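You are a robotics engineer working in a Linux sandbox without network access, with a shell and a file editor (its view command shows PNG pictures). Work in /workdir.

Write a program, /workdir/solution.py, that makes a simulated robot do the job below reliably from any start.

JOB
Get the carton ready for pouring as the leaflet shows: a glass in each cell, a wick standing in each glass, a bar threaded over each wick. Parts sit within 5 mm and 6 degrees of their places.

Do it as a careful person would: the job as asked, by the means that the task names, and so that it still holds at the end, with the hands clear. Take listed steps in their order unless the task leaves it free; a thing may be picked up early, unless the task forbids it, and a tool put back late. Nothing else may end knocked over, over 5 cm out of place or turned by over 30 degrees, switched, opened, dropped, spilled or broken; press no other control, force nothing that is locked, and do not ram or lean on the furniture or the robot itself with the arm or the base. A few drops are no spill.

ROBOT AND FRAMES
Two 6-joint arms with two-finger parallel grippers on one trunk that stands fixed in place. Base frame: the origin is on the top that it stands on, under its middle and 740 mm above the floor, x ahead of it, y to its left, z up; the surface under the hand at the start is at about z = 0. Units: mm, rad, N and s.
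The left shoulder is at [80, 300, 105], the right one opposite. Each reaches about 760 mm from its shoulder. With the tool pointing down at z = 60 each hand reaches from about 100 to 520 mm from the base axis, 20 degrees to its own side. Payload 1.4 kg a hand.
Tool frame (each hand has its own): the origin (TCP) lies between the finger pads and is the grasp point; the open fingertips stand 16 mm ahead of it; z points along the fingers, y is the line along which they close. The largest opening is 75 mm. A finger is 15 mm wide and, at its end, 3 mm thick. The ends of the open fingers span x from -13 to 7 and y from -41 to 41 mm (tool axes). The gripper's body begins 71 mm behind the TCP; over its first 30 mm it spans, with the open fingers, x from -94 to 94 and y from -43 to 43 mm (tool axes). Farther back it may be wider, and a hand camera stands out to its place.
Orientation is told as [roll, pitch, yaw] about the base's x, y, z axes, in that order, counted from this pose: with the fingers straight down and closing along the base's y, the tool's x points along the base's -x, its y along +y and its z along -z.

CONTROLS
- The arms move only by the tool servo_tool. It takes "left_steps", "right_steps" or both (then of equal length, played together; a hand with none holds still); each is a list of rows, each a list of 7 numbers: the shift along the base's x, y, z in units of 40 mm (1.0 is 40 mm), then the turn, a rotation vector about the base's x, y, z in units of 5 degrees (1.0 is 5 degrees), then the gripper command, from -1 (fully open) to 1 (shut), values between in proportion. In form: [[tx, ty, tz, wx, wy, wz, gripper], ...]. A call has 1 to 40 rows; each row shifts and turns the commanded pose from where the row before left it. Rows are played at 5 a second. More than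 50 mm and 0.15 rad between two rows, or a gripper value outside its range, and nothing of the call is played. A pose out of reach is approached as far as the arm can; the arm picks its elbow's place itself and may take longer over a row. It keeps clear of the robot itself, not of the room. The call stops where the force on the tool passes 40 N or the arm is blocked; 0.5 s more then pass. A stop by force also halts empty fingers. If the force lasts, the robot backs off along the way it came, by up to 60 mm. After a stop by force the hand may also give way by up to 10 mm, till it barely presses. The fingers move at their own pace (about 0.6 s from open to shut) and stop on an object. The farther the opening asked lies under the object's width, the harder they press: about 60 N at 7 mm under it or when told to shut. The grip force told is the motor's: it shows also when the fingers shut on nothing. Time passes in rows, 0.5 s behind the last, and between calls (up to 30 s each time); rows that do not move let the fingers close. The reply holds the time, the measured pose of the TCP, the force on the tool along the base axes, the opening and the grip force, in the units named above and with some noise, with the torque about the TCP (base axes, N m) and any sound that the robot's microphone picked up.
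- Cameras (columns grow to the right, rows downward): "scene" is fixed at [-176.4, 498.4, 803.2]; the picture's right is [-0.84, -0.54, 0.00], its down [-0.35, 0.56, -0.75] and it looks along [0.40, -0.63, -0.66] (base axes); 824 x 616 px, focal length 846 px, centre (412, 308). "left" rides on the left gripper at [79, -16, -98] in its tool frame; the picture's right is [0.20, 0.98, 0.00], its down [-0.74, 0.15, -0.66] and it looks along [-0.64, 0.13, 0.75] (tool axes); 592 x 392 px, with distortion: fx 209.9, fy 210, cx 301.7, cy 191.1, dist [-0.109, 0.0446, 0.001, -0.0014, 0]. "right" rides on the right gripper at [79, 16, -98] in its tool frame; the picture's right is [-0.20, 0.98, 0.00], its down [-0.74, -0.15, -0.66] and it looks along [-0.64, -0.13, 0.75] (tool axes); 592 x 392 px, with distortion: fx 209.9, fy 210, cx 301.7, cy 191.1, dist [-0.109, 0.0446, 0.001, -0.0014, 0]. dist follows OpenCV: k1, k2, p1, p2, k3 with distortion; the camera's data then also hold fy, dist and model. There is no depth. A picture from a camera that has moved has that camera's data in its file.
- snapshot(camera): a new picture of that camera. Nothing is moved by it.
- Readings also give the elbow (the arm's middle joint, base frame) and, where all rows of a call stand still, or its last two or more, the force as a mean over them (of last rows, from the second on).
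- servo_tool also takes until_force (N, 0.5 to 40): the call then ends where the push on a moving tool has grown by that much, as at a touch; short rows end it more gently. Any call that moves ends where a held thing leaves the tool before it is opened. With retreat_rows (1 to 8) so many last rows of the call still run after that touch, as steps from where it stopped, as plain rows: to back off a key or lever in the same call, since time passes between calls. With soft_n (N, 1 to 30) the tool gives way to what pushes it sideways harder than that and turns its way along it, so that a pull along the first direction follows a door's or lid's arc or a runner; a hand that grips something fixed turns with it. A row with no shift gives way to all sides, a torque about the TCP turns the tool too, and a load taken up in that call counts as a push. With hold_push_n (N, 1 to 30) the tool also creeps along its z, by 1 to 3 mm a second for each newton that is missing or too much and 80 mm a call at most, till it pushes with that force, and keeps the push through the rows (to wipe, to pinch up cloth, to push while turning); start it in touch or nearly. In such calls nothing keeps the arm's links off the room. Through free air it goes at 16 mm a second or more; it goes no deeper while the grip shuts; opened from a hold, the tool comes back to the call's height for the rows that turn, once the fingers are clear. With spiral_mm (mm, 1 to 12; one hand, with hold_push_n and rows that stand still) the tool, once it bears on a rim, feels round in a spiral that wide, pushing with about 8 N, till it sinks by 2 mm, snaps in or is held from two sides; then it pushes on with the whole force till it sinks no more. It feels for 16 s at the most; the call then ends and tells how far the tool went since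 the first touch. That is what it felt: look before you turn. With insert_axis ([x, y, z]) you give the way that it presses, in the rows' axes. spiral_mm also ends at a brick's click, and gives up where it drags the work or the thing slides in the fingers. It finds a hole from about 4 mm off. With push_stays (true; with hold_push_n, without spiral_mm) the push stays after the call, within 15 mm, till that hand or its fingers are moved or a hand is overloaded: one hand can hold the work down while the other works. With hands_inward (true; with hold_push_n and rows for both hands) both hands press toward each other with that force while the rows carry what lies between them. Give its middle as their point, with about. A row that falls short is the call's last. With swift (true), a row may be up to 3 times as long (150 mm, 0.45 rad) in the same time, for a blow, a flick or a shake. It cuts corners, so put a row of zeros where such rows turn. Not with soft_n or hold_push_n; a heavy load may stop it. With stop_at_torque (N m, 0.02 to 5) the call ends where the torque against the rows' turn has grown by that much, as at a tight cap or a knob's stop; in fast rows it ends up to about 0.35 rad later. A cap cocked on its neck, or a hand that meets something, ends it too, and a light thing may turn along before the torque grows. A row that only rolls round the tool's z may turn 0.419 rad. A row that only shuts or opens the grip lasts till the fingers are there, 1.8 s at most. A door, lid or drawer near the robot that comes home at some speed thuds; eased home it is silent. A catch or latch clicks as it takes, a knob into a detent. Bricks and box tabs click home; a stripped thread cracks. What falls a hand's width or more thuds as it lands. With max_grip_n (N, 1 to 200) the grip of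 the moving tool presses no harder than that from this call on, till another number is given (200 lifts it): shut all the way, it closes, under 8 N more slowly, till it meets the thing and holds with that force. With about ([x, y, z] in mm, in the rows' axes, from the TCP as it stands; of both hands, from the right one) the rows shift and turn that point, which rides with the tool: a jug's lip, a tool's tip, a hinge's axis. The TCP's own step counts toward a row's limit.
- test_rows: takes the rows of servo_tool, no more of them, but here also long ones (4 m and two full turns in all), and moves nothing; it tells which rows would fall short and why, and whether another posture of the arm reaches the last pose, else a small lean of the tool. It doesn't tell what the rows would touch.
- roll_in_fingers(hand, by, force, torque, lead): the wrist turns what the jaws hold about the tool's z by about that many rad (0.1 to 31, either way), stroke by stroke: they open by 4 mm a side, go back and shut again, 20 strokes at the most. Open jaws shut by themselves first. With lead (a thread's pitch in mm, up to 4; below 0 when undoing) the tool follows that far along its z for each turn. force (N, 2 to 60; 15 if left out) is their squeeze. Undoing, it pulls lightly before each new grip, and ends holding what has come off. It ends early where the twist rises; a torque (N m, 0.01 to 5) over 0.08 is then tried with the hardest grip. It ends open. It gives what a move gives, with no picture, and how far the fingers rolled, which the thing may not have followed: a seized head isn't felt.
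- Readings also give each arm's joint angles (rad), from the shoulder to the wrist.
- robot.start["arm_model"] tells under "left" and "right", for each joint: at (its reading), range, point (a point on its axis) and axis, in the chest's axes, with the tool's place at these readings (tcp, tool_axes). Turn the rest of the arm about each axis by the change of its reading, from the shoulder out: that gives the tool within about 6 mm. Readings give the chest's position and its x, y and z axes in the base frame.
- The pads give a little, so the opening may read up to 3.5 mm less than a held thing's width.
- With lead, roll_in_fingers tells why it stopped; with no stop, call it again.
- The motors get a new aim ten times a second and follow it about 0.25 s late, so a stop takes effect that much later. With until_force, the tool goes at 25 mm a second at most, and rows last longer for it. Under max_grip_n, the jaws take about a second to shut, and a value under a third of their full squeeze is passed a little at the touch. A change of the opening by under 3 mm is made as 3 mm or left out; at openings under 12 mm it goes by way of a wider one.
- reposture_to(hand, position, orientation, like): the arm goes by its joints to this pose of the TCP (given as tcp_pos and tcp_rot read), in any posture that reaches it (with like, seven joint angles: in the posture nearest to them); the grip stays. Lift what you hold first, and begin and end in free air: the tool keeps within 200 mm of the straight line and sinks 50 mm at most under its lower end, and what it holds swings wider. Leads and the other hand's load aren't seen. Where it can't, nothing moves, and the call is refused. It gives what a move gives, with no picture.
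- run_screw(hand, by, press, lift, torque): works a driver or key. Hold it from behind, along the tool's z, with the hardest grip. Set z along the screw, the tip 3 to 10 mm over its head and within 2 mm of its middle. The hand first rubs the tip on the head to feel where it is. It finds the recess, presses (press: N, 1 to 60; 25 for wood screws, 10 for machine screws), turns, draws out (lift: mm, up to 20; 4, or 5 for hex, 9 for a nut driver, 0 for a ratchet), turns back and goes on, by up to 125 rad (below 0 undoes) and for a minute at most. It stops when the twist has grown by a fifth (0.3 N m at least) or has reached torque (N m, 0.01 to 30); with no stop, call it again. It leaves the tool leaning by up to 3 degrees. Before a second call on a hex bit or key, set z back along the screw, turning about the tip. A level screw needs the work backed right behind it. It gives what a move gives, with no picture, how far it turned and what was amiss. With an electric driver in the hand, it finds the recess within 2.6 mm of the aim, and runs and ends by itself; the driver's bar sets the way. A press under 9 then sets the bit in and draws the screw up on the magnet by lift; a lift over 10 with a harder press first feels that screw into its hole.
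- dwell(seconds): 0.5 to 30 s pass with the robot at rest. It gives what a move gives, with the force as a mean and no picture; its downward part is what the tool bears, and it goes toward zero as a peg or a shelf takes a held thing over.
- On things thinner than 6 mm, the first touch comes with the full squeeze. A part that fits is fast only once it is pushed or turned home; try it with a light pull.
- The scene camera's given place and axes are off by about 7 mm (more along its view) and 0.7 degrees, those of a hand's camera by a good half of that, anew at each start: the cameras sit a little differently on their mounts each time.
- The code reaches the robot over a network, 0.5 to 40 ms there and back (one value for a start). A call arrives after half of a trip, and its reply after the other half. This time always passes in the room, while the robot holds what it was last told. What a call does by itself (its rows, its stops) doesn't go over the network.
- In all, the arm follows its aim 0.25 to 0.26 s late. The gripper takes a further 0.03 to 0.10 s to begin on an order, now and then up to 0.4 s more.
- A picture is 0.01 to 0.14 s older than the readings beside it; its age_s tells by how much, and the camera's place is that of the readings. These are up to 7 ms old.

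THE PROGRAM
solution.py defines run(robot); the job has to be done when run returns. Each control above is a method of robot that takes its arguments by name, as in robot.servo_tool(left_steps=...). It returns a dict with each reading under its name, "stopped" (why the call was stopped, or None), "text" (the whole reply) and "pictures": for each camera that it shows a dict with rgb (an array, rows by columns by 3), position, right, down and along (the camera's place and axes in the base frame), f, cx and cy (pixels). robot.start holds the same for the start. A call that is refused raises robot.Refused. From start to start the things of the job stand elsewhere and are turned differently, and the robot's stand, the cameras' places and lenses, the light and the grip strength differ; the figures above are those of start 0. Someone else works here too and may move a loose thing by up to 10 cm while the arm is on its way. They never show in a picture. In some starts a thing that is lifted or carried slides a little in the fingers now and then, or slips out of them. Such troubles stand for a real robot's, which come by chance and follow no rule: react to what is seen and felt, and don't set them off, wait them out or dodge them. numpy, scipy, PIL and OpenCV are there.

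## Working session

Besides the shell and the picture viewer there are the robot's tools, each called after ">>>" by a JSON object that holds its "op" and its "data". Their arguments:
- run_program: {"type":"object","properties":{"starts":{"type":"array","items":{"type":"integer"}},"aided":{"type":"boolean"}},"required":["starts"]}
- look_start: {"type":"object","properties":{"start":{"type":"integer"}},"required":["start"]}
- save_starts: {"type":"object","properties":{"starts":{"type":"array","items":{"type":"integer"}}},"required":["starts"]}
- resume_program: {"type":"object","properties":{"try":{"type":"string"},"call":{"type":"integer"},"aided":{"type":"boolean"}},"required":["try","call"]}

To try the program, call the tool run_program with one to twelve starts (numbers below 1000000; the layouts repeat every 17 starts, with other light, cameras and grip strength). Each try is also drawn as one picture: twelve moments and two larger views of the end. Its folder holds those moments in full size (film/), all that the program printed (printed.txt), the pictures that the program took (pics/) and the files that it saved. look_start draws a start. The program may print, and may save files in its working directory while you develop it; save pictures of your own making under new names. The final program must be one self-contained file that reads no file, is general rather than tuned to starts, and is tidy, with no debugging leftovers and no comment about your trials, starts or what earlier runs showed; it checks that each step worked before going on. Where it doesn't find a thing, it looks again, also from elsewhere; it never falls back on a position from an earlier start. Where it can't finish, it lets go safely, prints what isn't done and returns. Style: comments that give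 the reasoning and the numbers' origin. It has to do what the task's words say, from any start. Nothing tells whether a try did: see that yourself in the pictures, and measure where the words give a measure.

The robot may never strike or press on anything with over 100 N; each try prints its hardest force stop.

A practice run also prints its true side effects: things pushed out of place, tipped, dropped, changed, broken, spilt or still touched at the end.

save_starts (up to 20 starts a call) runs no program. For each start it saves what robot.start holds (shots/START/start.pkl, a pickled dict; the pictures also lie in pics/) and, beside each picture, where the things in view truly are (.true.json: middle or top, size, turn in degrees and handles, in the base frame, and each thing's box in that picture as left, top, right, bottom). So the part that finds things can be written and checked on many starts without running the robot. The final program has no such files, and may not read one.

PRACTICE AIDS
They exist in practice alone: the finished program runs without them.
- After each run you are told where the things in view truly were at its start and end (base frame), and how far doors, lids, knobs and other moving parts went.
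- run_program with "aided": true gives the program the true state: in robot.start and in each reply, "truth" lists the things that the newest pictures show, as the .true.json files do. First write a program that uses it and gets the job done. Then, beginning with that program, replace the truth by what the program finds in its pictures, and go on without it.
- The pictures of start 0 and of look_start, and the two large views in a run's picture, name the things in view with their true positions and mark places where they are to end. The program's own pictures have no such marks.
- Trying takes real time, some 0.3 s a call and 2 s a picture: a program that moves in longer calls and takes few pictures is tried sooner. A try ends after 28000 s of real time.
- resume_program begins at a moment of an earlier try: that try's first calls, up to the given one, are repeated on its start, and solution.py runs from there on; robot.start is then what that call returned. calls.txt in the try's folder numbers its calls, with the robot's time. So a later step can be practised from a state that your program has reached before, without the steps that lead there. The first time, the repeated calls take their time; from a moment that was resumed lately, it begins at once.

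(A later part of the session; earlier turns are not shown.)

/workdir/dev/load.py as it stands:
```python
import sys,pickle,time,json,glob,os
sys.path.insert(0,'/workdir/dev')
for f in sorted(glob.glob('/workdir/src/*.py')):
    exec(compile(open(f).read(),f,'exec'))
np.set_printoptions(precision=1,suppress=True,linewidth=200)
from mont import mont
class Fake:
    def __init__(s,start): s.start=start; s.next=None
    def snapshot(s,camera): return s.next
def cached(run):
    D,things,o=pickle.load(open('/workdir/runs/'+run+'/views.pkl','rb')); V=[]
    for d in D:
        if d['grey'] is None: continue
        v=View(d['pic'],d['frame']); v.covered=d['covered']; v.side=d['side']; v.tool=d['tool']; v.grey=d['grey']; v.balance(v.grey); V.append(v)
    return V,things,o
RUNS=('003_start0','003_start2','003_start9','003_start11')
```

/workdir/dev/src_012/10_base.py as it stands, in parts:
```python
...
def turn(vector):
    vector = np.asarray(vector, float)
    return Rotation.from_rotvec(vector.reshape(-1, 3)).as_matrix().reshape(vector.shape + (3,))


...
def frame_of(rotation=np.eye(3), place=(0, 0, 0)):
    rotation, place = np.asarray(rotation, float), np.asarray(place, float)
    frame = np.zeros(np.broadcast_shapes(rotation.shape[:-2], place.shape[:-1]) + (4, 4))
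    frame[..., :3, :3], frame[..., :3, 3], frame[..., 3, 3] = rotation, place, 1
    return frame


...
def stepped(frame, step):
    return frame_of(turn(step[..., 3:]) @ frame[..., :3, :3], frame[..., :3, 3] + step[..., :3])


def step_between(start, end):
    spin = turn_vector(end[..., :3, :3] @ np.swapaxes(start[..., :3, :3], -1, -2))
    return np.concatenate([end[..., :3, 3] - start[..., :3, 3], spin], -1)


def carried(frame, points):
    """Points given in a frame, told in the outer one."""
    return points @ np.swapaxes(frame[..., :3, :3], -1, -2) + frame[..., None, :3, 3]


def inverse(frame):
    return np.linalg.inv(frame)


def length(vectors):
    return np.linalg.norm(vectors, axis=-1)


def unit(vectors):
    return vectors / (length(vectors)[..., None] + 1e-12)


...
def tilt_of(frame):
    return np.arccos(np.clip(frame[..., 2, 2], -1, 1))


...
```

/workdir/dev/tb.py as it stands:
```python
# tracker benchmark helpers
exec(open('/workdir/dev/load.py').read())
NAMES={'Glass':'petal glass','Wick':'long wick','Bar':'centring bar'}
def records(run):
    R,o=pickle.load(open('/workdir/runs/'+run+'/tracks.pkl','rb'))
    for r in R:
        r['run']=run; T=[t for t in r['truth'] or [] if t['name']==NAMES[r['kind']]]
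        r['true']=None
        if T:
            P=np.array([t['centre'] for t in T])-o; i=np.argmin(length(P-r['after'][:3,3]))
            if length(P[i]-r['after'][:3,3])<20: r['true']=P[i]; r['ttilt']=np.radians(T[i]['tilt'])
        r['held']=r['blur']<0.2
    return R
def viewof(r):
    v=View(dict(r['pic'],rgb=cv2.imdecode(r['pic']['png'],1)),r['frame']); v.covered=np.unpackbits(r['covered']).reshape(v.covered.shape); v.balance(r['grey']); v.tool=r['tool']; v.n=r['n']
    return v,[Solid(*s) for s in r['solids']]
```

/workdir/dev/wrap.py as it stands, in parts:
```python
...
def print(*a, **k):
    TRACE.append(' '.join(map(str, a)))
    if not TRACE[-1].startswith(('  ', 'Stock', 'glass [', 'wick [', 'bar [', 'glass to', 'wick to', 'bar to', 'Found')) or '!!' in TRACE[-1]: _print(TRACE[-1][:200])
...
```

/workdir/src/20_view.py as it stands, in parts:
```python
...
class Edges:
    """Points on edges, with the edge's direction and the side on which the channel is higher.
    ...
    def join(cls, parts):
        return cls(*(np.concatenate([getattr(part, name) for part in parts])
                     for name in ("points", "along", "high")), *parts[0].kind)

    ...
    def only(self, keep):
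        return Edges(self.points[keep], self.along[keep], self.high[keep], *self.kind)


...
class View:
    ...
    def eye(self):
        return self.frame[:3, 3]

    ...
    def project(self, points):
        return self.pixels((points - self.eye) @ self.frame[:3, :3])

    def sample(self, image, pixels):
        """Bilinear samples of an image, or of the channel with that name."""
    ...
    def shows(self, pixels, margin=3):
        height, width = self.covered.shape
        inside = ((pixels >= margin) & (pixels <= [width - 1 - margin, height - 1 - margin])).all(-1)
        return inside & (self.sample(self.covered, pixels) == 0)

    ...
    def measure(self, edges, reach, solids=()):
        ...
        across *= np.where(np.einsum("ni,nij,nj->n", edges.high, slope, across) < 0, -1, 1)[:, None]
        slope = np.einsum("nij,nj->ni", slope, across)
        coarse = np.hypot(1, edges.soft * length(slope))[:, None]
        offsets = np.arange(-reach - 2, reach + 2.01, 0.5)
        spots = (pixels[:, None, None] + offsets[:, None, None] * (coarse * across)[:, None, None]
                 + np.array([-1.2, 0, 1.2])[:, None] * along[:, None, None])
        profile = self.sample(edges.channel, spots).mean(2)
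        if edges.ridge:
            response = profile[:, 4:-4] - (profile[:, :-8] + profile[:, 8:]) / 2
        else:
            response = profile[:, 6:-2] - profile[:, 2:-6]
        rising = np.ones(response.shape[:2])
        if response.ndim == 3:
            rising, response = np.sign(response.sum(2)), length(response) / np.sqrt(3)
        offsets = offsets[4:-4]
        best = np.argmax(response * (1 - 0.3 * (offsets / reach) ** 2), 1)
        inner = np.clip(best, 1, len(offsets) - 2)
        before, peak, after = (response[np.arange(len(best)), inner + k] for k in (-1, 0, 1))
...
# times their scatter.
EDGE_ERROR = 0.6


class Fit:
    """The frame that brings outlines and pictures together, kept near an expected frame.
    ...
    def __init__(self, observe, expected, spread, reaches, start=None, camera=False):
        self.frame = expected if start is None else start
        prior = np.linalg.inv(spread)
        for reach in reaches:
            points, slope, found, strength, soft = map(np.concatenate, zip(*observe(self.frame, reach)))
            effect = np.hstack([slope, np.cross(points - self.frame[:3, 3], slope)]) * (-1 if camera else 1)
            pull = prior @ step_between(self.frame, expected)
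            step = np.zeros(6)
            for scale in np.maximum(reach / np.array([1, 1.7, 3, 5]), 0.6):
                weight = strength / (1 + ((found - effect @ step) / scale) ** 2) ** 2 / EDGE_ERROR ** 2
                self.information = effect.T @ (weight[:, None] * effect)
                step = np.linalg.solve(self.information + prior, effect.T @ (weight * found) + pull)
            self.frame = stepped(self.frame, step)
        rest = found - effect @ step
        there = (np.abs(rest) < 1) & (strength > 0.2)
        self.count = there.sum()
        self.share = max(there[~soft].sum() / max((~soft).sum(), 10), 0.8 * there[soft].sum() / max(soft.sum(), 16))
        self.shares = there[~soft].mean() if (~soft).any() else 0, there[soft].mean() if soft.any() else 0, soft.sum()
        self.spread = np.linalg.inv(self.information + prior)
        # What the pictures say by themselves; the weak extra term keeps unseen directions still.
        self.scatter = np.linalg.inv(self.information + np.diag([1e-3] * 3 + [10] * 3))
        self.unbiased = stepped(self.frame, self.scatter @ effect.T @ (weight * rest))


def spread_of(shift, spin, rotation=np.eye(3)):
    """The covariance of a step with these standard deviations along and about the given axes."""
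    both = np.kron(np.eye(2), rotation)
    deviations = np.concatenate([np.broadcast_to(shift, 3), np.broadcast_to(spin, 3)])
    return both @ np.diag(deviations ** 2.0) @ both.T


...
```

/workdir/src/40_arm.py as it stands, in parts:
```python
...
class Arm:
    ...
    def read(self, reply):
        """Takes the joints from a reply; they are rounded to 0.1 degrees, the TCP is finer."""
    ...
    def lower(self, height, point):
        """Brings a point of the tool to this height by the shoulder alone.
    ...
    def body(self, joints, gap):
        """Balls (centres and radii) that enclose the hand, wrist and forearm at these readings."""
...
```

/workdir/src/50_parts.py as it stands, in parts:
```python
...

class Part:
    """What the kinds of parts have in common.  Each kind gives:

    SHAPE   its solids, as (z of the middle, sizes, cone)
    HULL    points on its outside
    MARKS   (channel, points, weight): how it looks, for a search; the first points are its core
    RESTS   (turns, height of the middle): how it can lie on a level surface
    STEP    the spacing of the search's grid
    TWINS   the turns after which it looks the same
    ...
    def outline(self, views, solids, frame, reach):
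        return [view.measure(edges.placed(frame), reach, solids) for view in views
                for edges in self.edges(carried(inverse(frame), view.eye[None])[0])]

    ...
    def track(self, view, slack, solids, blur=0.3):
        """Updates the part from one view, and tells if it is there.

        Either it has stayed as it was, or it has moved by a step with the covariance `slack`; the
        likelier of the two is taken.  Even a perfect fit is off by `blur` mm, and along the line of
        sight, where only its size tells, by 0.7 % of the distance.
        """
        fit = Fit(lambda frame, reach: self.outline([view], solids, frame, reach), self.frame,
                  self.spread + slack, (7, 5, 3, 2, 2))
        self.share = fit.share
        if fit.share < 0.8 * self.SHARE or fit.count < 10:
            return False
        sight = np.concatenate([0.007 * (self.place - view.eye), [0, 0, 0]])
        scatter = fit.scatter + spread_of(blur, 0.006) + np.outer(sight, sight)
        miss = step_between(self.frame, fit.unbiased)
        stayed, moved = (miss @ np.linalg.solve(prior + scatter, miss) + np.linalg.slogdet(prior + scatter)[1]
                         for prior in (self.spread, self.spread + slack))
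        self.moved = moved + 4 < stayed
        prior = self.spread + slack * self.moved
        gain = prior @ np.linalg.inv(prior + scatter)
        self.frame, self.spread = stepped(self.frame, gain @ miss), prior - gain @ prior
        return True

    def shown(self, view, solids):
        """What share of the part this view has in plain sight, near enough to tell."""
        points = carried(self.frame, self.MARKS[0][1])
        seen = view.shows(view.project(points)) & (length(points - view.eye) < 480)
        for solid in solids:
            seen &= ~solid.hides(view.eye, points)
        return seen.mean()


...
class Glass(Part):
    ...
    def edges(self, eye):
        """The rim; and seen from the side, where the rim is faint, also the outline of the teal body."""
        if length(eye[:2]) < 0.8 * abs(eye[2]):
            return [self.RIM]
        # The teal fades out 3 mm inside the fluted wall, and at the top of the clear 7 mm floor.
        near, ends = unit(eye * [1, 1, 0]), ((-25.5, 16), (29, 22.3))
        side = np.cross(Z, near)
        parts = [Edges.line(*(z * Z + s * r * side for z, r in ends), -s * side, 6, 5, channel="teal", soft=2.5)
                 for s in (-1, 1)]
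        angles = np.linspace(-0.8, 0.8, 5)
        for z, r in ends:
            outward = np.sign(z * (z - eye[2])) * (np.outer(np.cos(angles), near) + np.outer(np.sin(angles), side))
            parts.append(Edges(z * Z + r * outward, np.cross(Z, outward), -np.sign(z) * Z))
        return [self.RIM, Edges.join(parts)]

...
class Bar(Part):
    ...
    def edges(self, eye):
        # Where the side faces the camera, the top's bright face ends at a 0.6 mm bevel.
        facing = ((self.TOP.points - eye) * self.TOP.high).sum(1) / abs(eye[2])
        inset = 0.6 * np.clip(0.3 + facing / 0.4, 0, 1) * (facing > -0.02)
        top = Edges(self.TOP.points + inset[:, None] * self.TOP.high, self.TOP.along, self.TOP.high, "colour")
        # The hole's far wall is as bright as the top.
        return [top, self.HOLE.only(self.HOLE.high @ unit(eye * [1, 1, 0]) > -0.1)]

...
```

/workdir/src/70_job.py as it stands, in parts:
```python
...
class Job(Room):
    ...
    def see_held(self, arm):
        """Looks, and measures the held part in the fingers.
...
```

View /workdir/pics/a.png

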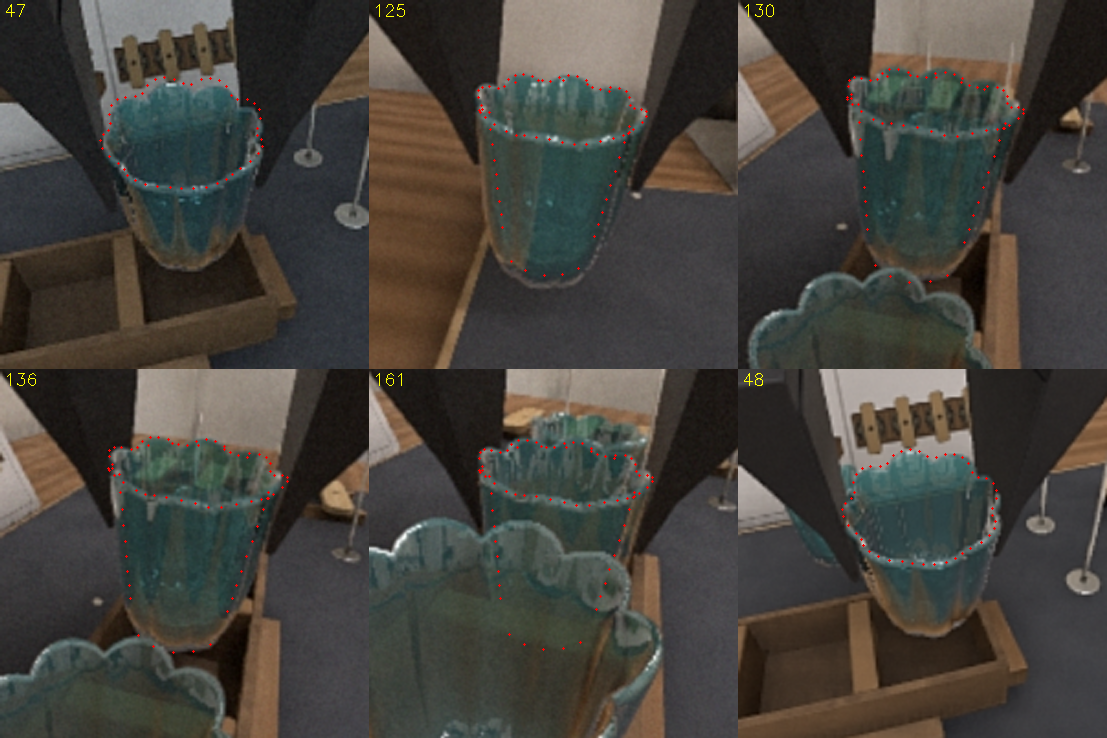

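```bash
cd /workdir; export OMP_NUM_THREADS=1; cp -r src dev/src_013; python3 - <<'E'
import re
p='src/20_view.py'; s=open(p).read()
s=s.replace("""            response = profile[:, 4:-4] - (profile[:, :-8] + profile[:, 8:]) / 2
""","""            # The bright side of a mere step must not pass for a ridge.
            left, right = profile[:, :-8], profile[:, 8:]
            response = profile[:, 4:-4] - (left + right) / 2 - KSTEP * np.abs(left - right)
""")
s=s.replace("EDGE_ERROR = 0.6","EDGE_ERROR = 0.6\nKSTEP = 0.4")
s=s.replace("""        self.shares = there[~soft].mean() if (~soft).any() else 0, there[soft].mean() if soft.any() else 0, soft.sum()
""","""        self.merit = np.sum(np.minimum(2 * strength, 1) / (1 + (rest / 0.7) ** 2)) / max(len(rest), 10)
""")
open(p,'w').write(s)
p='src/50_parts.py'; s=open(p).read()
a=s.index("        fit = Fit(lambda frame, reach: self.outline([view], solids, frame, reach), self.frame,\n")
b=s.index("    def shown(self")
s=s[:a]+'''        def fitted(spread, reaches, step=np.zeros(6)):
            return Fit(lambda frame, reach: self.outline([view], solids, frame, reach), self.frame, spread, reaches,
                       stepped(self.frame, step))

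        stayed = fitted(self.spread, (2, 2, 2))
        sizes, ways = np.linalg.eigh(slack * np.outer(SC, SC))
        steps = [np.zeros(6)] + [sign * np.sqrt(sizes[k]) * ways[:, k] / SC for k in (-1, -2, -3)[:NWAYS] for sign in (-1, 1)]
        moved = max((fitted(self.spread + slack, REACHES, step) for step in steps), key=lambda fit: fit.merit)
        self.moved = moved.merit > stayed.merit + MARGIN
        self.merits = stayed.merit, moved.merit
        fit, prior = (moved, self.spread + slack) if self.moved else (stayed, self.spread)
        self.share = fit.share
        if fit.share < 0.8 * self.SHARE or fit.count < 10:
            return False
        sight = np.concatenate([0.007 * (self.place - view.eye), [0, 0, 0]])
        gain = prior @ np.linalg.inv(prior + fit.scatter + spread_of(blur, 0.006) + np.outer(sight, sight))
        self.frame, self.spread = stepped(self.frame, gain @ step_between(self.frame, fit.unbiased)), prior - gain @ prior
        return True

'''+s[b:]
s=s.replace("class Part:","SC = np.array([1, 1, 1, 30, 30, 30.0]); NWAYS = 0; REACHES = (7, 5, 3, 2, 2); MARGIN = 0.1; LOWER = True\n\n\nclass Part:")
s=s.replace("""        return [top, self.HOLE.only""","""        lower = Edges(self.TOP.points + 0.3 * self.TOP.high - 5.6 * Z, self.TOP.along, self.TOP.high, "colour")
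        return [Edges.join([top, lower.only((facing > 0.3) & LOWER)]), self.HOLE.only""")
open(p,'w').write(s)
E
cat > dev/tb1.py <<'E'
# replays the held sequences through the present tracker
exec(open('/workdir/dev/tb.py').read())
def sequences(R):
    S=[]; last=None
    for r in R:
        if r['held']:
            if last is None or not last['held']: S.append([])
            if not (last and last['n']==r['n']): S[-1].append(r)
        last=r
    return S
class FakeArm: pass
def play(seq,views,log=None):
    r=seq[0]; part=globals()[r['kind']](r['before']); hold=inverse(r['tool'])@r['before']
    both=np.kron(np.eye(2),r['tool'][:3,:3]); arm=FakeArm(); arm.held=part; arm.hold=hold; arm.anchor=(hold,both.T@r['spread']@both); arm.gap=np.mean(part.GAPS); out=[]
    job=Job.__new__(Job)
    for r,(v,sol) in zip(seq,views):
        job.look=lambda arm:v; job.blinds=lambda p:sol
        try: job.see_held(arm); ok=True
        except Trouble: ok=False
        e=part.place-r['true'] if r['true'] is not None else np.full(3,np.nan)
        out.append((r['kind'],r['run'][9:],r['n'],ok,part.moved,e,tilt_of(part.frame)-r.get('ttilt',np.nan),getattr(part,'merits',(0,0)),part.frame.copy()))
    return out
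if __name__=='__main__':
    kinds=sys.argv[1].split(','); runs=sys.argv[2].split(','); variants=sys.argv[3:] or ['pass']
    S=[s for run in runs for s in sequences(records(run)) if s[0]['kind'] in kinds]; O={v:[] for v in variants}; T=dict.fromkeys(variants,0)
    for seq in S:
        views=[viewof(r) for r in seq]
        for var in variants: exec(var); t=time.time(); O[var]+=play(seq,views); T[var]+=time.time()-t
    for var in variants:
        print('==',var,'%.0f ms'%(1e3*T[var]/len(O[var])))
        for k in kinds:
            o=[x for x in O[var] if x[0]==k]; E=np.array([x[5] for x in o]); A=np.degrees([x[6] for x in o])
            print(k,len(o),'lost',sum(not x[3] for x in o),'moved',sum(x[4] for x in o),'mean',np.nanmean(E,0),'rms',np.sqrt(np.nanmean(E**2,0)),'tilt %.1f'%np.sqrt(np.nanmean(A**2)),'bad',(length(E)>1.9).sum())
            if len(variants)==1:
                for x in o:
                    if x[4] or not x[3] or length(x[5])>1.9: print('  ',x[1:5],x[5],'%.0f'%np.degrees(x[6]),'%.2f %.2f'%x[7])
E
R=013_start5,013_start9,013_start10,013_start11,013_start16
python3 dev/tb1.py Glass $R "KSTEP=0" "KSTEP=.3" "KSTEP=.5" "KSTEP=.4;MARGIN=.06" "MARGIN=.15" > /tmp/a & python3 dev/tb1.py Bar $R "LOWER=False" "LOWER=True" "NWAYS=3;REACHES=(4,3,2,2)" "MARGIN=.05"; wait; cat /tmp/a
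```

```text
== LOWER=False 70 ms
Bar 199 lost 0 moved 12 mean [-0.3 -0.1  0.3] rms [0.7 0.4 0.6] tilt 1.0 bad 16
== LOWER=True 70 ms
Bar 199 lost 0 moved 11 mean [ 0.1 -0.1  0.2] rms [0.4 0.4 0.5] tilt 0.6 bad 0
== NWAYS=3;REACHES=(4,3,2,2) 76 ms
Bar 199 lost 0 moved 11 mean [ 0.1 -0.1  0.2] rms [0.4 0.4 0.5] tilt 0.6 bad 0
== MARGIN=.05 75 ms
Bar 199 lost 0 moved 11 mean [ 0.1 -0.1  0.2] rms [0.4 0.4 0.5] tilt 0.6 bad 0
== KSTEP=0 18 ms
Glass 128 lost 0 moved 6 mean [0.  0.1 0.1] rms [1.  1.4 0.8] tilt 0.9 bad 20
== KSTEP=.3 18 ms
Glass 128 lost 0 moved 4 mean [-0.1  0.1 -0.1] rms [0.4 1.2 0.6] tilt 0.5 bad 8
== KSTEP=.5 18 ms
Glass 128 lost 0 moved 3 mean [ 0.  -0.3 -0.2] rms [0.6 0.6 0.5] tilt 0.6 bad 8
== KSTEP=.4;MARGIN=.06 18 ms
Glass 128 lost 0 moved 9 mean [-0.2  0.1  0.1] rms [0.9 1.3 0.9] tilt 0.6 bad 19
== MARGIN=.15 18 ms
Glass 128 lost 0 moved 3 mean [-0.1 -0.3 -0.2] rms [0.4 0.6 0.5] tilt 0.5 bad 4
```

```bash
cd /workdir; export OMP_NUM_THREADS=1; python3 - <<'E'
s=open('dev/tb1.py').read()
s=s.replace("for var in variants: exec(var);","for var in variants: globals().update(DEF); exec(var);").replace("if __name__=='__main__':","DEF={k:v for k,v in globals().items() if k.isupper()}\nif __name__=='__main__':")
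s=s.replace("S=[s for run","SS=[s for run").replace("for seq in S:","for seq in SS:").replace("O={v:[]","OO={v:[]").replace("O[var]","OO[var]").replace("T=dict","TT=dict").replace("T[var]","TT[var]")
open('dev/tb1.py','w').write(s)
E
R=013_start5,013_start9,013_start10,013_start11,013_start16
python3 dev/tb1.py Glass $R "KSTEP=.3" "KSTEP=.4" "KSTEP=.5" "MARGIN=.15" "MARGIN=.2" "MARGIN=.15;NWAYS=3;REACHES=(4,3,2,2)" > /tmp/a & python3 dev/tb1.py Bar,Wick $R "LOWER=False" "LOWER=True" "NWAYS=3;REACHES=(4,3,2,2)" "MARGIN=.15" "MARGIN=.2"; wait; cat /tmp/a;  python3 dev/tb1.py Glass,Bar $R "MARGIN=.15"
```

```text
== LOWER=False 16 ms
Bar 199 lost 0 moved 11 mean [-0.5 -0.1  0.3] rms [1.  0.4 0.6] tilt 1.0 bad 30
Wick 84 lost 0 moved 0 mean [-0.2  0.1  0. ] rms [0.4 0.4 0.3] tilt 0.5 bad 0
== LOWER=True 17 ms
Bar 199 lost 6 moved 10 mean [-0.7 -0.2 -0.2] rms [3.2 0.5 2.3] tilt 6.0 bad 13
Wick 84 lost 0 moved 0 mean [-0.2  0.1  0. ] rms [0.4 0.4 0.3] tilt 0.5 bad 0
== NWAYS=3;REACHES=(4,3,2,2) 61 ms
Bar 199 lost 0 moved 10 mean [-0.  -0.1  0.1] rms [0.6 0.4 0.5] tilt 0.7 bad 1
Wick 84 lost 0 moved 1 mean [-0.1  0.1  0. ] rms [0.6 0.4 0.4] tilt 0.5 bad 2
== MARGIN=.15 17 ms
Bar 199 lost 6 moved 8 mean [-0.6 -0.2 -0.3] rms [3.2 0.5 2.3] tilt 6.0 bad 11
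Wick 84 lost 0 moved 0 mean [-0.2  0.1  0. ] rms [0.4 0.4 0.3] tilt 0.5 bad 0
== MARGIN=.2 17 ms
Bar 199 lost 6 moved 7 mean [-0.6 -0.2 -0.4] rms [3.2 0.5 2.3] tilt 6.1 bad 11
Wick 84 lost 0 moved 0 mean [-0.2  0.1  0. ] rms [0.4 0.4 0.3] tilt 0.5 bad 0
== KSTEP=.3 16 ms
Glass 128 lost 0 moved 9 mean [-0.1 -0.  -0. ] rms [0.7 1.  0.8] tilt 0.8 bad 14
== KSTEP=.4 16 ms
Glass 128 lost 0 moved 5 mean [-0.  -0.1 -0.2] rms [0.6 1.  0.6] tilt 0.6 bad 7
== KSTEP=.5 16 ms
Glass 128 lost 0 moved 5 mean [-0.  -0.1 -0.2] rms [0.6 1.1 0.6] tilt 0.6 bad 8
== MARGIN=.15 16 ms
Glass 128 lost 0 moved 3 mean [-0.1 -0.3 -0.2] rms [0.4 0.6 0.5] tilt 0.5 bad 4
== MARGIN=.2 16 ms
Glass 128 lost 0 moved 2 mean [-0.1 -0.3 -0.2] rms [0.4 0.6 0.5] tilt 0.5 bad 4
== MARGIN=.15;NWAYS=3;REACHES=(4,3,2,2) 57 ms
Glass 128 lost 0 moved 3 mean [ 0.  -0.3 -0.2] rms [0.6 0.6 0.5] tilt 0.6 bad 8
== MARGIN=.15 17 ms
Glass 128 lost 0 moved 3 mean [-0.1 -0.3 -0.2] rms [0.4 0.6 0.5] tilt 0.5 bad 4
   ('5', 89, True, np.True_) [-0.  -0.1 -1. ] -0 0.70 0.89
   ('9', 145, True, np.False_) [-0.4 -2.  -0.2] 1 0.55 0.53
   ('9', 152, True, np.False_) [ 0.3 -2.1 -0.8] 1 0.52 0.52
   ('9', 159, True, np.False_) [-0.3 -2.3 -0.5] 0 0.52 0.52
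   ('16', 48, True, np.False_) [ 0.3  0.9 -2.8] -2 0.31 0.44
   ('16', 51, True, np.True_) [0.3 0.4 0.2] 1 0.33 0.83
   ('16', 107, True, np.True_) [-0.6 -0.6  0.2] 0 0.08 0.84
Bar 199 lost 6 moved 8 mean [-0.6 -0.2 -0.3] rms [3.2 0.5 2.3] tilt 6.0 bad 11
   ('5', 346, True, np.True_) [0.  0.5 0.8] -0 0.43 0.80
   ('9', 395, True, np.True_) [-0.9 -0.   0.4] -0 0.60 0.76
   ('9', 430, True, np.True_) [-0.8 -0.   1.1] 0 0.42 0.84
   ('9', 512, True, np.True_) [ 0.7  0.  -0.6] -0 0.58 0.79
   ('10', 337, True, np.True_) [-0.3 -0.2  0.3] -0 0.63 0.84
   ('10', 398, True, np.True_) [ 0.1 -0.7  0.3] -0 0.57 0.75
   ('10', 431, True, np.True_) [ 0.7 -0.7 -0.1] -0 0.47 0.79
   ('10', 560, True, np.False_) [-2.1 -0.3  0.3] 2 0.66 0.66
   ('10', 594, False, np.False_) [-18.2  -1.6 -11.9] 35 0.44 0.50
   ('10', 595, False, np.False_) [-17.4  -1.8 -12.6] 34 0.45 0.51
   ('10', 596, False, np.False_) [-18.6  -1.6 -12.1] 35 0.46 0.52
   ('10', 597, False, np.False_) [-18.7  -1.6 -12. ] 35 0.46 0.49
   ('10', 598, False, np.False_) [-17.7  -1.8 -13.5] 35 0.45 0.45
   ('10', 599, False, np.False_) [-16.8  -1.9 -14.2] 34 0.48 0.44
   ('10', 605, True, np.False_) [-1.5 -0.8 -1. ] -0 0.54 0.68
   ('10', 607, True, np.False_) [-1.7 -0.9 -1.1] -2 0.62 0.65
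   ('10', 609, True, np.False_) [-1.7 -0.7 -1.2] -2 0.61 0.65
   ('10', 610, True, np.False_) [-1.7 -0.7 -1.2] -3 0.61 0.63
   ('10', 617, True, np.True_) [ 0.3 -1.1  0.5] 1 0.42 0.71
```

```bash
cd /workdir; export OMP_NUM_THREADS=1; cat > dev/tb2.py <<'E'
__name__='x'; exec(open('/workdir/dev/tb1.py').read())
MARGIN=.15;NWAYS=3;REACHES=(4,3,2,2)
for run in sys.argv[2].split(','):
  for seq in sequences(records(run)):
    if seq[0]['kind'] not in sys.argv[1]: continue
    out=play(seq,[viewof(r) for r in seq]); h0=inverse(seq[0]['tool'])@seq[0]['before']
    if not any(x[4] or not x[3] for x in out): continue
    print(run,seq[0]['kind'],'hold',h0[:3,3])
    for r,x in zip(seq,out):
        h=inverse(r['tool'])@x[-1]; d=step_between(h0,h); 
        th=carried(inverse(r['tool']),r['true'][None])[0]-h0[:3,3] if r['true'] is not None else None
        print('  ',r['n'],'M' if x[4] else ' ','%.2f %.2f'%x[7],'z %.0f'%x[-1][2,3],'hold change',d[:3],np.degrees(d[3:]),'true',th,r['located'])
E
python3 dev/tb2.py Glass,Wick 013_start5,013_start16,013_start9,013_start10,013_start11
```

```text
013_start5 Glass hold [-1.9 -0.  20.9]
   81   0.84 0.84 z 62 hold change [-0.1  0.3 -0.1] [-0.4  0.1  0.4] true [-0.2  0.7 -0.4] True
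   83   0.81 0.83 z 90 hold change [-0.1  0.3 -0. ] [-0.5  0.1  0.1] true [-0.6  0.4 -0.5] True
   85   0.82 0.61 z 83 hold change [-0.   0.3 -0.1] [-0.7  0.1 -0. ] true [-0.1  0.8 -0.7] True
   86   0.58 0.61 z 83 hold change [-0.   0.4 -0.1] [-0.8  0.1  0. ] true [-0.   0.8 -0.7] True
   89 M 0.70 0.89 z 48 hold change [-0.2  0.4  0.1] [-0.8 -0.   0.2] true [-0.5  0.3 -0.9] True
   91   0.89 0.89 z 46 hold change [-0.3  0.4  0.1] [-0.8 -0.1  0.2] true [ 0.6  1.  -0.4] True
013_start16 Glass hold [-1.  -0.  21.2]
   46   0.86 0.89 z 60 hold change [-0.1 -0.3 -0.1] [0.4 0.1 0.2] true [-0.3 -0.6  0.4] True
   48 M 0.31 0.47 z 93 hold change [-3.4 -0.9 -0.6] [ 0.7 -2.8 -0.7] true [-0.9 -1.6 -3.1] True
   51   0.84 0.85 z 85 hold change [-1.7 -1.3 -1.9] [ 1.5 -1.7 -0. ] true [-0.5 -1.5 -2.6] True
   53   0.60 0.62 z 84 hold change [-3.3 -1.2 -0.6] [ 1.1 -2.8 -0.5] true [-0.8 -1.7 -2.4] True
   54   0.60 0.64 z 84 hold change [-3.3 -1.2 -0.6] [ 1.1 -2.8 -0.5] true [-0.8 -1.7 -2.4] True
   56   0.84 0.86 z 49 hold change [-2.  -1.2 -1.6] [ 1.2 -1.9 -0.2] true [-0.8 -0.8 -3.1] True
   60   0.86 0.90 z 49 hold change [-1.5 -1.2 -2. ] [ 1.5 -1.6  0.1] true [-0.8 -0.9 -3.3] True
   62   0.85 0.87 z 45 hold change [-1.9 -1.2 -1.7] [ 1.3 -1.8 -0.1] true [-0.3 -0.8 -3.4] True
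013_start16 Glass hold [-4.4  0.  20.4]
   104   0.67 0.69 z 65 hold change [-0.  -0.2 -0. ] [0.6 0.2 0.5] true [0.3 0.7 0. ] True
   107 M 0.08 0.84 z 87 hold change [ 3.9 -1.2  5.8] [ 2.5  7.1 -0.6] true [ 3.1 -1.3  5.8] True
   109   0.84 0.86 z 87 hold change [ 4.2 -1.3  5.5] [ 2.5  7.3 -0.6] true [ 3.5 -1.2  6. ] True
   110   0.83 0.85 z 87 hold change [ 4.2 -1.3  5.5] [ 2.5  7.3 -0.6] true [ 3.5 -1.2  6. ] True
   114   0.86 0.87 z 49 hold change [ 4.1 -1.3  5.5] [ 2.6  7.3 -0.5] true [ 3.5 -1.2  5.5] True
   116   0.86 0.87 z 46 hold change [ 4.1 -1.3  5.5] [ 2.6  7.3 -0.4] true [ 3.6 -1.7  5.7] True
```

```bash
cd /workdir; export OMP_NUM_THREADS=1; cat > dev/tb3.py <<'E'
__name__='x'; exec(open('/workdir/dev/tb1.py').read())
# profiles across the far rim's silhouette, by background brightness
P={}
for run in '013_start5,013_start9,013_start10,013_start11,013_start16'.split(','):
  for r in records(run):
    if r['kind']!='Glass' or r['true'] is None or length(r['after'][:3,3]-r['true'])>1.0 or r['share']<.55: continue
    v,sol=viewof(r); f=r['after']; eye=carried(inverse(f),v.eye[None])[0]
    pts=Glass.RIM.points; n=unit(np.cross(Glass.RIM.along,pts-eye)); n*=np.sign((n*unit(pts*[1,1,.6])).sum(1))[:,None]
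    far=(unit(pts*[1,1,0])@unit(eye*[1,1,0]))<-.3
    d=np.arange(-4,4.1,.5); Q=carried(f,(pts[far,None]+d[:,None]*n[far,None]).reshape(-1,3)).reshape(-1,len(d),3); px=v.project(Q); ok=v.shows(px).all(1)
    red=(v.rgb[...,0]/r['grey'][0]).astype(np.float32)
    for p in px[ok]:
        b=v.sample('blue',p); key=('paper' if b[-1]>1.9 else 'mid' if v.sample(red,p)[-1]>1.3 else 'dark')
        P.setdefault(key,[]).append([v.sample('teal',p),b,v.sample(red,p),v.sample('light',p)])
np.set_printoptions(precision=2)
for k,p in P.items():
    print(k,len(p)); print(d); print(np.median(p,0))
E
python3 dev/tb3.py
```

```text
dark 2175
[-4.  -3.5 -3.  -2.5 -2.  -1.5 -1.  -0.5  0.   0.5  1.   1.5  2.   2.5  3.   3.5  4. ]
[[ 0.28  0.28  0.28  0.28  0.28  0.28  0.28  0.28  0.25  0.2   0.14  0.08  0.03  0.   -0.01 -0.02 -0.02]
 [ 1.08  1.1   1.11  1.12  1.13  1.18  1.32  1.49  1.55  1.41  1.13  0.89  0.79  0.76  0.76  0.77  0.78]
 [ 0.95  0.96  0.98  0.98  1.    1.04  1.17  1.33  1.42  1.33  1.09  0.89  0.81  0.8   0.82  0.83  0.84]
 [ 0.52  0.53  0.54  0.56  0.57  0.64  0.81  1.05  1.16  0.97  0.62  0.38  0.29  0.27  0.28  0.28  0.29]]
mid 399
[-4.  -3.5 -3.  -2.5 -2.  -1.5 -1.  -0.5  0.   0.5  1.   1.5  2.   2.5  3.   3.5  4. ]
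[[ 0.28  0.28  0.28  0.28  0.28  0.28  0.28  0.26  0.2   0.08 -0.04 -0.08 -0.08 -0.08 -0.08 -0.08 -0.08]
 [ 1.17  1.18  1.17  1.19  1.21  1.26  1.36  1.47  1.51  1.41  1.23  1.07  0.95  0.9   0.91  0.95  0.97]
 [ 1.06  1.06  1.06  1.07  1.08  1.13  1.22  1.38  1.5   1.54  1.55  1.56  1.59  1.63  1.66  1.7   1.72]
 [ 0.66  0.65  0.65  0.67  0.7   0.74  0.88  1.07  1.2   1.16  0.98  0.86  0.81  0.78  0.81  0.88  0.89]]
paper 50
[-4.  -3.5 -3.  -2.5 -2.  -1.5 -1.  -0.5  0.   0.5  1.   1.5  2.   2.5  3.   3.5  4. ]
[[ 0.28  0.28  0.28  0.28  0.28  0.28  0.28  0.28  0.22  0.1   0.   -0.06 -0.08 -0.08 -0.08 -0.08 -0.08]
 [ 1.52  1.53  1.54  1.53  1.57  1.62  1.71  1.74  1.86  1.9   1.91  1.93  1.96  1.99  2.    2.01  2.01]
 [ 1.11  1.12  1.12  1.14  1.16  1.21  1.32  1.48  1.73  1.99  2.12  2.26  2.32  2.34  2.37  2.38  2.38]
 [ 0.99  0.99  0.99  1.01  1.04  1.12  1.3   1.45  1.76  2.04  2.18  2.31  2.42  2.54  2.52  2.58  2.56]]
```

```bash
cd /workdir; export OMP_NUM_THREADS=1; python3 - <<'E'
p='src/50_parts.py'; s=open(p).read()
a=s.index('        """The rim; and seen from the side'); b=s.index("        side = np.cross(Z, near)")
s=s[:a]+'''        """The rim; and where that may be faint, also the outline of the teal body."""
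        # Against a light ground the far rim is no bright line, but the teal ends 0.6 mm beyond it.
        near, rim = unit(eye * [1, 1, 0]), self.RIM
        outward = unit(np.cross(rim.along, eye - rim.points))
        far = Edges(rim.points + 0.6 * outward, rim.along, -outward, "teal", soft=FARSOFT).only((rim.points @ near < -5) & FAR)
        if length(eye[:2]) < 0.8 * abs(eye[2]):
            return [rim, far]
        # At the sides the teal fades out 3 mm inside the fluted wall, and at the top of the clear 7 mm floor.
        ends = (-25.5, 16), (29, 22.3)
'''+s[b:]
s=s.replace("return [self.RIM, Edges.join(parts)]","return [rim, far, Edges.join(parts)]")
s=s.replace("NWAYS = 0; REACHES = (7, 5, 3, 2, 2); MARGIN = 0.1; LOWER = True","NWAYS = 3; REACHES = (4, 3, 2, 2); MARGIN = 0.12; LOWER = True; FAR = True; FARSOFT = 0.6")
open(p,'w').write(s)
E
cat > dev/tb4.py <<'E'
# synthetic slides: perturb the anchor, see whether see_held finds the part again
__name__='x'; exec(open('/workdir/dev/tb1.py').read())
kinds=sys.argv[1].split(','); runs=sys.argv[2].split(','); variants=sys.argv[3:] or ['pass']
rng=np.random.default_rng(1); OUT={v:[] for v in variants}
for run in runs:
  for seq in sequences(records(run)):
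    if seq[0]['kind'] not in kinds: continue
    views=[viewof(r) for r in seq]; globals().update(DEF); ref=play(seq,views)
    for i in rng.permutation(len(seq))[:5]:
        r,x=seq[i],ref[i]
        if not length(x[5])<1.5: continue
        for rep in range(2):
            K=globals()[r['kind']]; hold=inverse(r['tool'])@x[-1]
            st=np.array([rng.normal()*3.5,0,rng.normal()*4.5,rng.normal()*K.SWING[0]/3,rng.uniform(-.17,.17),rng.normal()*K.SWING[2]/3])
            h=frame_of(turn(st[3:]),st[:3])@hold
            both=np.kron(np.eye(2),r['tool'][:3,:3])
            r2=dict(r,before=r['tool']@h,spread=both@spread_of((0.6, 0.8, 0.5), (0.03, 0.015, 0.04))@both.T)
            for var in variants:
                globals().update(DEF); exec(var); y=play([r2,r2],[views[i]]*2)[-1]
                foot=carried(y[-1],K.FOOT[None])[0]-carried(x[-1],K.FOOT[None])[0]
                OUT[var].append((r['kind'],y[3],length(foot),np.degrees(np.arccos(min(1,y[-1][:3,2]@x[-1][:3,2]))),run[9:],r['n'],st))
for var in variants:
    print('==',var)
    for k in kinds:
        o=[x for x in OUT[var] if x[0]==k]; e=np.array([x[2] for x in o]); ok=np.array([x[1] for x in o])
        print(k,len(o),'lost',(~ok).sum(),'foot err pct50/80/95',np.percentile(e[ok],[50,80,95]),'>2',(e[ok]>2).sum(),'>4',(e[ok]>4).sum(),'ang95 %.1f'%np.percentile([x[3] for x in o if x[1]],95))
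        if len(variants)==1:
            for x in o:
                if not x[1] or x[2]>2: print('   ',x[4:6],x[1],'%.1f %.1f'%x[2:4],x[6][:3],np.degrees(x[6][3:]))
E
R=013_start5,013_start9,013_start10,013_start11,013_start16
(python3 dev/tb1.py Glass $R "FAR=False" "FARSOFT=.4" "FARSOFT=.6" "FARSOFT=1" "KSTEP=.5" "KSTEP=.25"; python3 dev/tb4.py Wick,Bar $R )> /tmp/a & python3 dev/tb4.py Glass $R "FAR=False" "FAR=True" "MARGIN=.07" "NWAYS=0;REACHES=(7,5,3,2,2)" "REACHES=(7,5,3,2,2)"; wait; cat /tmp/a
```

```text
== FAR=False
Glass 186 lost 1 foot err pct50/80/95 [1.6 4.3 8.1] >2 85 >4 40 ang95 3.4
== FAR=True
Glass 186 lost 1 foot err pct50/80/95 [1.4 3.3 7.2] >2 71 >4 30 ang95 2.8
== MARGIN=.07
Glass 186 lost 0 foot err pct50/80/95 [1.4 3.2 7.1] >2 69 >4 27 ang95 2.6
== NWAYS=0;REACHES=(7,5,3,2,2)
Glass 186 lost 1 foot err pct50/80/95 [1.9 4.7 8.3] >2 87 >4 44 ang95 9.1
== REACHES=(7,5,3,2,2)
Glass 186 lost 0 foot err pct50/80/95 [1.4 3.3 7.2] >2 74 >4 30 ang95 2.6
== FAR=False 80 ms
Glass 128 lost 0 moved 3 mean [ 0.  -0.3 -0.2] rms [0.6 0.6 0.5] tilt 0.6 bad 8
== FARSOFT=.4 85 ms
Glass 128 lost 0 moved 3 mean [ 0.  -0.2 -0.1] rms [0.5 0.6 0.5] tilt 0.5 bad 3
== FARSOFT=.6 84 ms
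Glass 128 lost 0 moved 3 mean [ 0.  -0.2 -0.1] rms [0.4 0.6 0.4] tilt 0.5 bad 3
== FARSOFT=1 84 ms
Glass 128 lost 0 moved 5 mean [ 0.  -0.2 -0.2] rms [0.5 0.6 0.5] tilt 0.6 bad 5
== KSTEP=.5 85 ms
Glass 128 lost 0 moved 4 mean [ 0.  -0.2 -0.2] rms [0.5 0.6 0.5] tilt 0.5 bad 3
== KSTEP=.25 85 ms
Glass 128 lost 0 moved 3 mean [ 0.  -0.2 -0.1] rms [0.5 0.6 0.5] tilt 0.5 bad 3
== pass
Wick 120 lost 0 foot err pct50/80/95 [ 4.9 12.3 16.8] >2 94 >4 67 ang95 14.3
    ('5', 199) True 4.1 1.0 [ 1.6  0.  -2.4] [0.1 1.  0.1]
    ('5', 199) True 8.4 5.7 [0.1 0.  2.5] [-0.1  5.6 -0.1]
    ('5', 186) True 2.5 1.3 [2.1 0.  0.2] [-0.1 -5.8 -0. ]
    ('5', 186) True 15.1 9.7 [ 0.   0.  -1.2] [ 0.2  9.4 -0.5]
    ('5', 188) True 16.4 14.1 [-6.6  0.  -0.8] [-0.1 -6.6  0. ]
    ('5', 194) True 10.6 8.5 [ 2.3  0.  -2.3] [-0.3 -8.5  0. ]
    ('5', 194) True 8.0 6.7 [-4.3  0.  -3.1] [-0.   6.6 -0. ]
    ('5', 190) True 7.8 5.8 [ 1.1  0.  -3.7] [ 0.1 -6.   0.2]
    ('5', 224) True 5.4 4.3 [-1.1  0.   0.2] [ 0.1  4.3 -0.2]
    ('5', 224) True 10.4 6.0 [ 0.7  0.  -2.1] [ 0.   5.9 -0.3]
    ('5', 228) True 6.1 1.5 [0.9 0.  5.5] [-0.1 -1.5  0.1]
    ('5', 228) True 10.3 6.4 [0.9 0.  4. ] [-0.1  6.4 -0. ]
    ('5', 220) True 2.3 1.3 [-1.6  0.   3.5] [ 0.  -5.6 -0.2]
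    ('5', 220) True 3.9 2.8 [3.1 0.  3.1] [-0.1 -2.4  0.1]
    ('5', 219) True 14.2 9.7 [1.6 0.  3.9] [ 0.  -9.6 -0. ]
    ('5', 219) True 2.5 1.0 [  3.7   0.  -10.1] [-0.  -2.3 -0.3]
    ('5', 215) True 14.6 10.1 [4.3 0.  1.7] [-0.2  9.7  0.3]
    ('5', 245) True 4.9 0.9 [-0.7  0.   3.8] [ 0.  -2.4 -0.1]
    ('5', 245) True 2.3 1.0 [ 1.6  0.  -4.7] [ 0.1  6.6 -0.3]
    ('5', 251) True 16.7 7.0 [-8.6  0.   2.8] [ 0.5 -7.6 -0.2]
    ('5', 251) True 6.1 1.5 [ 2.1  0.  -3.8] [-0.1  1.5  0.1]
    ('5', 253) True 6.3 4.0 [-0.2  0.  -0.2] [ 0.1 -4.  -0. ]
    ('5', 253) True 2.4 1.9 [1.5 0.  1.3] [-0.2 -1.9 -0.1]
    ('5', 243) True 11.9 5.2 [-3.7  0.  -4.1] [-0.1 -5.2 -0.2]
    ('5', 243) True 5.5 2.7 [ 0.6  0.  -9.6] [-0.   3.8 -0. ]
    ('5', 270) True 13.7 9.2 [-0.1  0.   0.8] [-0.3  9.2 -0.1]
    ('5', 275) True 4.4 1.5 [-3.3  0.  12.9] [ 0.2  2.1 -0.1]
    ('5', 280) True 14.6 9.3 [ 0.3  0.  -7. ] [ 0.  -9.2  0.2]
    ('5', 280) True 11.7 5.4 [  3.4   0.  -12.2] [ 0.  -5.4  0.2]
    ('5', 272) True 10.5 6.7 [0.6 0.  2.5] [-0.2  7.   0.4]
    ('5', 272) True 2.7 1.3 [-3.7  0.   1.7] [-0.1 -4.8 -0.2]
    ('5', 278) True 8.6 0.6 [ 6.5  0.  -4.4] [-0.1  0.6 -0.1]
    ('5', 278) True 3.3 1.4 [-0.8  0.  -2.5] [-0.   1.4 -0.1]
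    ('9', 209) True 2.5 1.0 [-0.6  0.   0.9] [ 0.4 -4.6  0.3]
    ('9', 218) True 12.4 7.6 [0.9 0.  0.1] [-0.   7.6  0. ]
    ('9', 218) True 3.7 0.9 [ 1.5  0.  -4. ] [-0.  -0.8  0. ]
    ('9', 220) True 4.5 4.1 [2.2 0.  0.7] [ 0.1 -4.1 -0.1]
    ('9', 220) True 2.1 0.7 [-0.8  0.   2.3] [0.2 0.6 0.5]
    ('9', 216) True 7.9 5.4 [-0.3  0.   4.5] [ 0.2  5.4 -0.2]
    ('9', 234) True 6.9 4.7 [-4.9  0.  -4.8] [-0.2  4.2 -0.2]
    ('9', 236) True 3.5 1.2 [0.9 0.  3.3] [-0.2 -0.   0.1]
    ('9', 247) True 5.2 4.4 [-5.6  0.   6.9] [0.4 4.5 0. ]
    ('9', 247) True 14.9 8.5 [ 4.9  0.  -6.7] [-0.4  9.6 -0.1]
    ('9', 251) True 4.3 4.2 [-2.   0.   2.7] [0.1 4.2 0.1]
    ('9', 251) True 8.5 0.4 [6.6 0.  5.4] [0.2 0.  0.2]
    ('9', 249) True 14.0 6.5 [-3.4  0.   3.4] [-0.  -6.3  0.1]
    ('9', 249) True 12.6 5.8 [-3.8  0.   0.6] [ 0.2 -5.6 -0.1]
    ('9', 275) True 2.8 1.9 [3.7 0.  4.2] [-0.1  0.1 -0. ]
    ('9', 270) True 13.4 9.3 [2.4 0.  4. ] [ 0.   9.4 -0.3]
    ('9', 272) True 2.0 2.0 [-4.4  0.  -0.6] [ 0.1  9.5 -0.1]
    ('9', 280) True 15.1 4.3 [-9.6  0.  -4.8] [ 0.  -5.1 -0.1]
    ('9', 280) True 12.1 6.7 [-1.2  0.  -6.4] [-0.3 -6.6 -0.1]
    ('9', 306) True 3.6 5.6 [ 7.6  0.  -6.4] [ 0.  -5.6  0. ]
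    ('9', 306) True 6.4 2.1 [ 3.1  0.  -1.1] [0.1 2.1 0.1]
    ('9', 298) True 3.0 2.7 [6.  0.  3.5] [-0.1 -1.1 -0.2]
    ('9', 298) True 3.0 2.4 [ 1.7  0.  -1.5] [ 0.5 -7.8 -0. ]
    ('9', 304) True 11.8 4.0 [-1.2  0.   7.6] [-0.4 -4.   0.2]
    ('9', 304) True 7.6 5.8 [-3.2  0.  -2.1] [-0.1  5.8  0. ]
    ('9', 301) True 4.3 2.9 [1.4 0.  2.7] [ 0.  -7.6 -0.1]
    ('9', 301) True 11.0 5.1 [-5.  0. -8.] [-0.3  4.1  0.2]
    ('9', 300) True 3.0 1.0 [-2.   0.  -6.4] [-0.1  8.9 -0.4]
    ('10', 175) True 30.1 24.7 [-2.7  0.   1.5] [-0.1 -8.6  0.1]
    ('10', 175) True 2.7 1.0 [0.1 0.  8.4] [-0.2  2.3 -0.1]
    ('10', 173) True 3.0 1.0 [-2.8  0.   2.6] [-0.1 -3.5 -0.2]
    ('10', 177) True 18.4 19.1 [2.3 0.  1.4] [ 0.4  9.  -0.1]
    ('10', 178) True 5.9 0.5 [-3.5  0.   4. ] [ 0.1 -0.7  0.2]
    ('10', 178) True 3.7 0.7 [-0.8  0.  -3.8] [-0.2 -0.2  0.2]
    ('10', 182) True 4.6 4.4 [ 2.   0.  -1.6] [-0.  -4.4 -0.1]
    ('10', 182) True 4.8 7.8 [-8.5  0.  -0.3] [-0.1  7.8  0. ]
    ('10', 203) True 3.7 0.9 [-3.1  0.   3.2] [-0.3 -0.2 -0.3]
    ('10', 198) True 13.6 3.2 [ 8.9  0.  -0.5] [-0.  3. -0.]
    ('10', 200) True 27.9 20.4 [-2.3  0.   0.3] [0.2 8.8 0.2]
    ('10', 200) True 3.8 2.1 [-2.   0.  -3.5] [0.4 0.4 0.1]
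    ('10', 202) True 3.1 1.7 [2.5 0.  6.3] [-0.3  1.2 -0.1]
    ('10', 202) True 14.8 7.0 [ -1.1   0.  -10.9] [-0.  -7.4  0.1]
    ('10', 210) True 3.1 1.5 [1.8 0.  2.6] [-0.2 -1.5 -0.2]
    ('10', 210) True 5.6 3.1 [-4.3  0.  -4.5] [-0.2  3.   0.2]
    ('10', 233) True 3.9 1.7 [ 1.8  0.  -6.8] [0.2 6.2 0. ]
    ('10', 233) True 10.5 5.6 [4.8 0.  8.5] [ 0.1 -5.3 -0.1]
    ('10', 228) True 5.3 2.4 [-1.7  0.   5.3] [ 0.  -7.2 -0.3]
    ('10', 230) True 19.1 19.8 [ 4.8  0.  -2.7] [ 0.3  8.3 -0.1]
    ('10', 232) True 20.7 24.6 [ 3.   0.  -1.1] [-0.2  7.9  0.1]
    ('10', 232) True 10.9 4.0 [-6.   0.  -1.1] [-0.  -3.2  0.1]
    ('10', 241) True 11.5 8.4 [-2.   0.  -1.6] [ 0.   8.4 -0. ]
    ('10', 241) True 11.2 3.1 [ 5.3  0.  -4.1] [ 0.2  3.1 -0. ]
    ('10', 258) True 2.2 1.6 [-1.4  0.   5.8] [-0.   3.2  0.1]
    ('10', 258) True 5.1 1.6 [0.3 0.  4.3] [-0.1 -1.6  0.1]
    ('10', 265) True 7.7 5.8 [ 1.   0.  -0.1] [-0.1 -5.7  0. ]
    ('10', 260) True 26.4 20.6 [2.7 0.  0.4] [ 0.2 -9.3  0.3]
    ('10', 260) True 12.2 6.9 [-0.7  0.  -7.4] [ 0.1 -6.9 -0.2]
    ('10', 262) True 13.5 10.4 [2.3 0.  1.2] [ 0.1 -9.3  0. ]
    ('10', 262) True 13.3 7.9 [0.9 0.  8. ] [-0.1  7.3  0.1]
    ('10', 269) True 14.0 9.6 [-6.   0.  -7.2] [0.4 9.6 0.1]
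    ('10', 269) True 12.0 6.0 [-3.   0.  -3.4] [-0.4 -6.   0.1]
Bar 148 lost 5 foot err pct50/80/95 [0.4 1.1 6.3] >2 18 >4 10 ang95 9.0
    ('5', 335) True 6.6 12.1 [-1.4  0.  -9.1] [ 0.2 -9.3 -0.5]
    ('5', 309) True 21.2 34.8 [-6.2  0.  -4.6] [ 0.  -3.2  0. ]
    ('5', 330) True 25.8 27.5 [-8.6  0.  14. ] [-0.3 -0.7  0.3]
    ('5', 377) True 2.8 4.3 [3.5 0.  0.6] [ 0.3 -6.5  0.1]
    ('5', 388) True 6.5 11.7 [-4.9  0.  -0.2] [-0.6 -8.6 -0. ]
    ('5', 453) True 2.9 1.7 [6.1 0.  0.8] [-0.1  1.1  0.2]
    ('9', 361) True 2.1 0.9 [ 1.7  0.  -1.9] [-0.6 -1.4  0.1]
    ('9', 364) True 4.9 6.5 [ 1.9  0.  -5. ] [ 0.6 -6.9  0.5]
    ('9', 340) True 3.4 5.6 [-2.9  0.  -2.1] [ 0.3  9.6 -0.4]
    ('9', 359) False 18.9 29.5 [ -2.2   0.  -16. ] [-0.8 -3.9  0.1]
    ('9', 422) True 2.3 7.9 [-1.9  0.  -4.9] [ 0.4 -5.1  0.5]
    ('9', 407) True 3.1 1.6 [-5.1  0.   0.6] [ 0.1  7.9 -0.2]
    ('9', 395) True 7.2 9.5 [-2.7  0.  -6.7] [-0.   9.1 -0.1]
    ('9', 495) True 3.7 8.1 [-0.5  0.  -3.1] [-0.  -7.6 -0.7]
    ('10', 304) True 9.1 15.7 [  3.2   0.  -12.9] [ 0.  -5.8  0.8]
    ('10', 431) False 27.5 37.0 [-6.8  0.   3.6] [0.6 4.6 0.3]
    ('10', 432) False 26.0 41.9 [3.6 0.  6.4] [ 0.5  1.  -0.5]
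    ('10', 460) False 23.5 38.8 [ -3.2   0.  -11. ] [-0.4  9.2  0.5]
    ('10', 495) True 28.0 42.0 [ 2.3  0.  10.6] [-1.  -4.9 -0.1]
    ('10', 528) True 13.9 8.7 [-0.3  0.  14.3] [-0.3 -5.4  0.5]
    ('10', 526) False 20.9 28.0 [5.9 0.  0.9] [ 0.3  6.5 -0.4]
    ('10', 622) True 2.2 7.7 [0.6 0.  7.3] [-0.4 -8.1 -0.4]
    ('10', 607) True 4.9 9.0 [-1.5  0.  -4.6] [ 0.  -8.8 -0.6]
```

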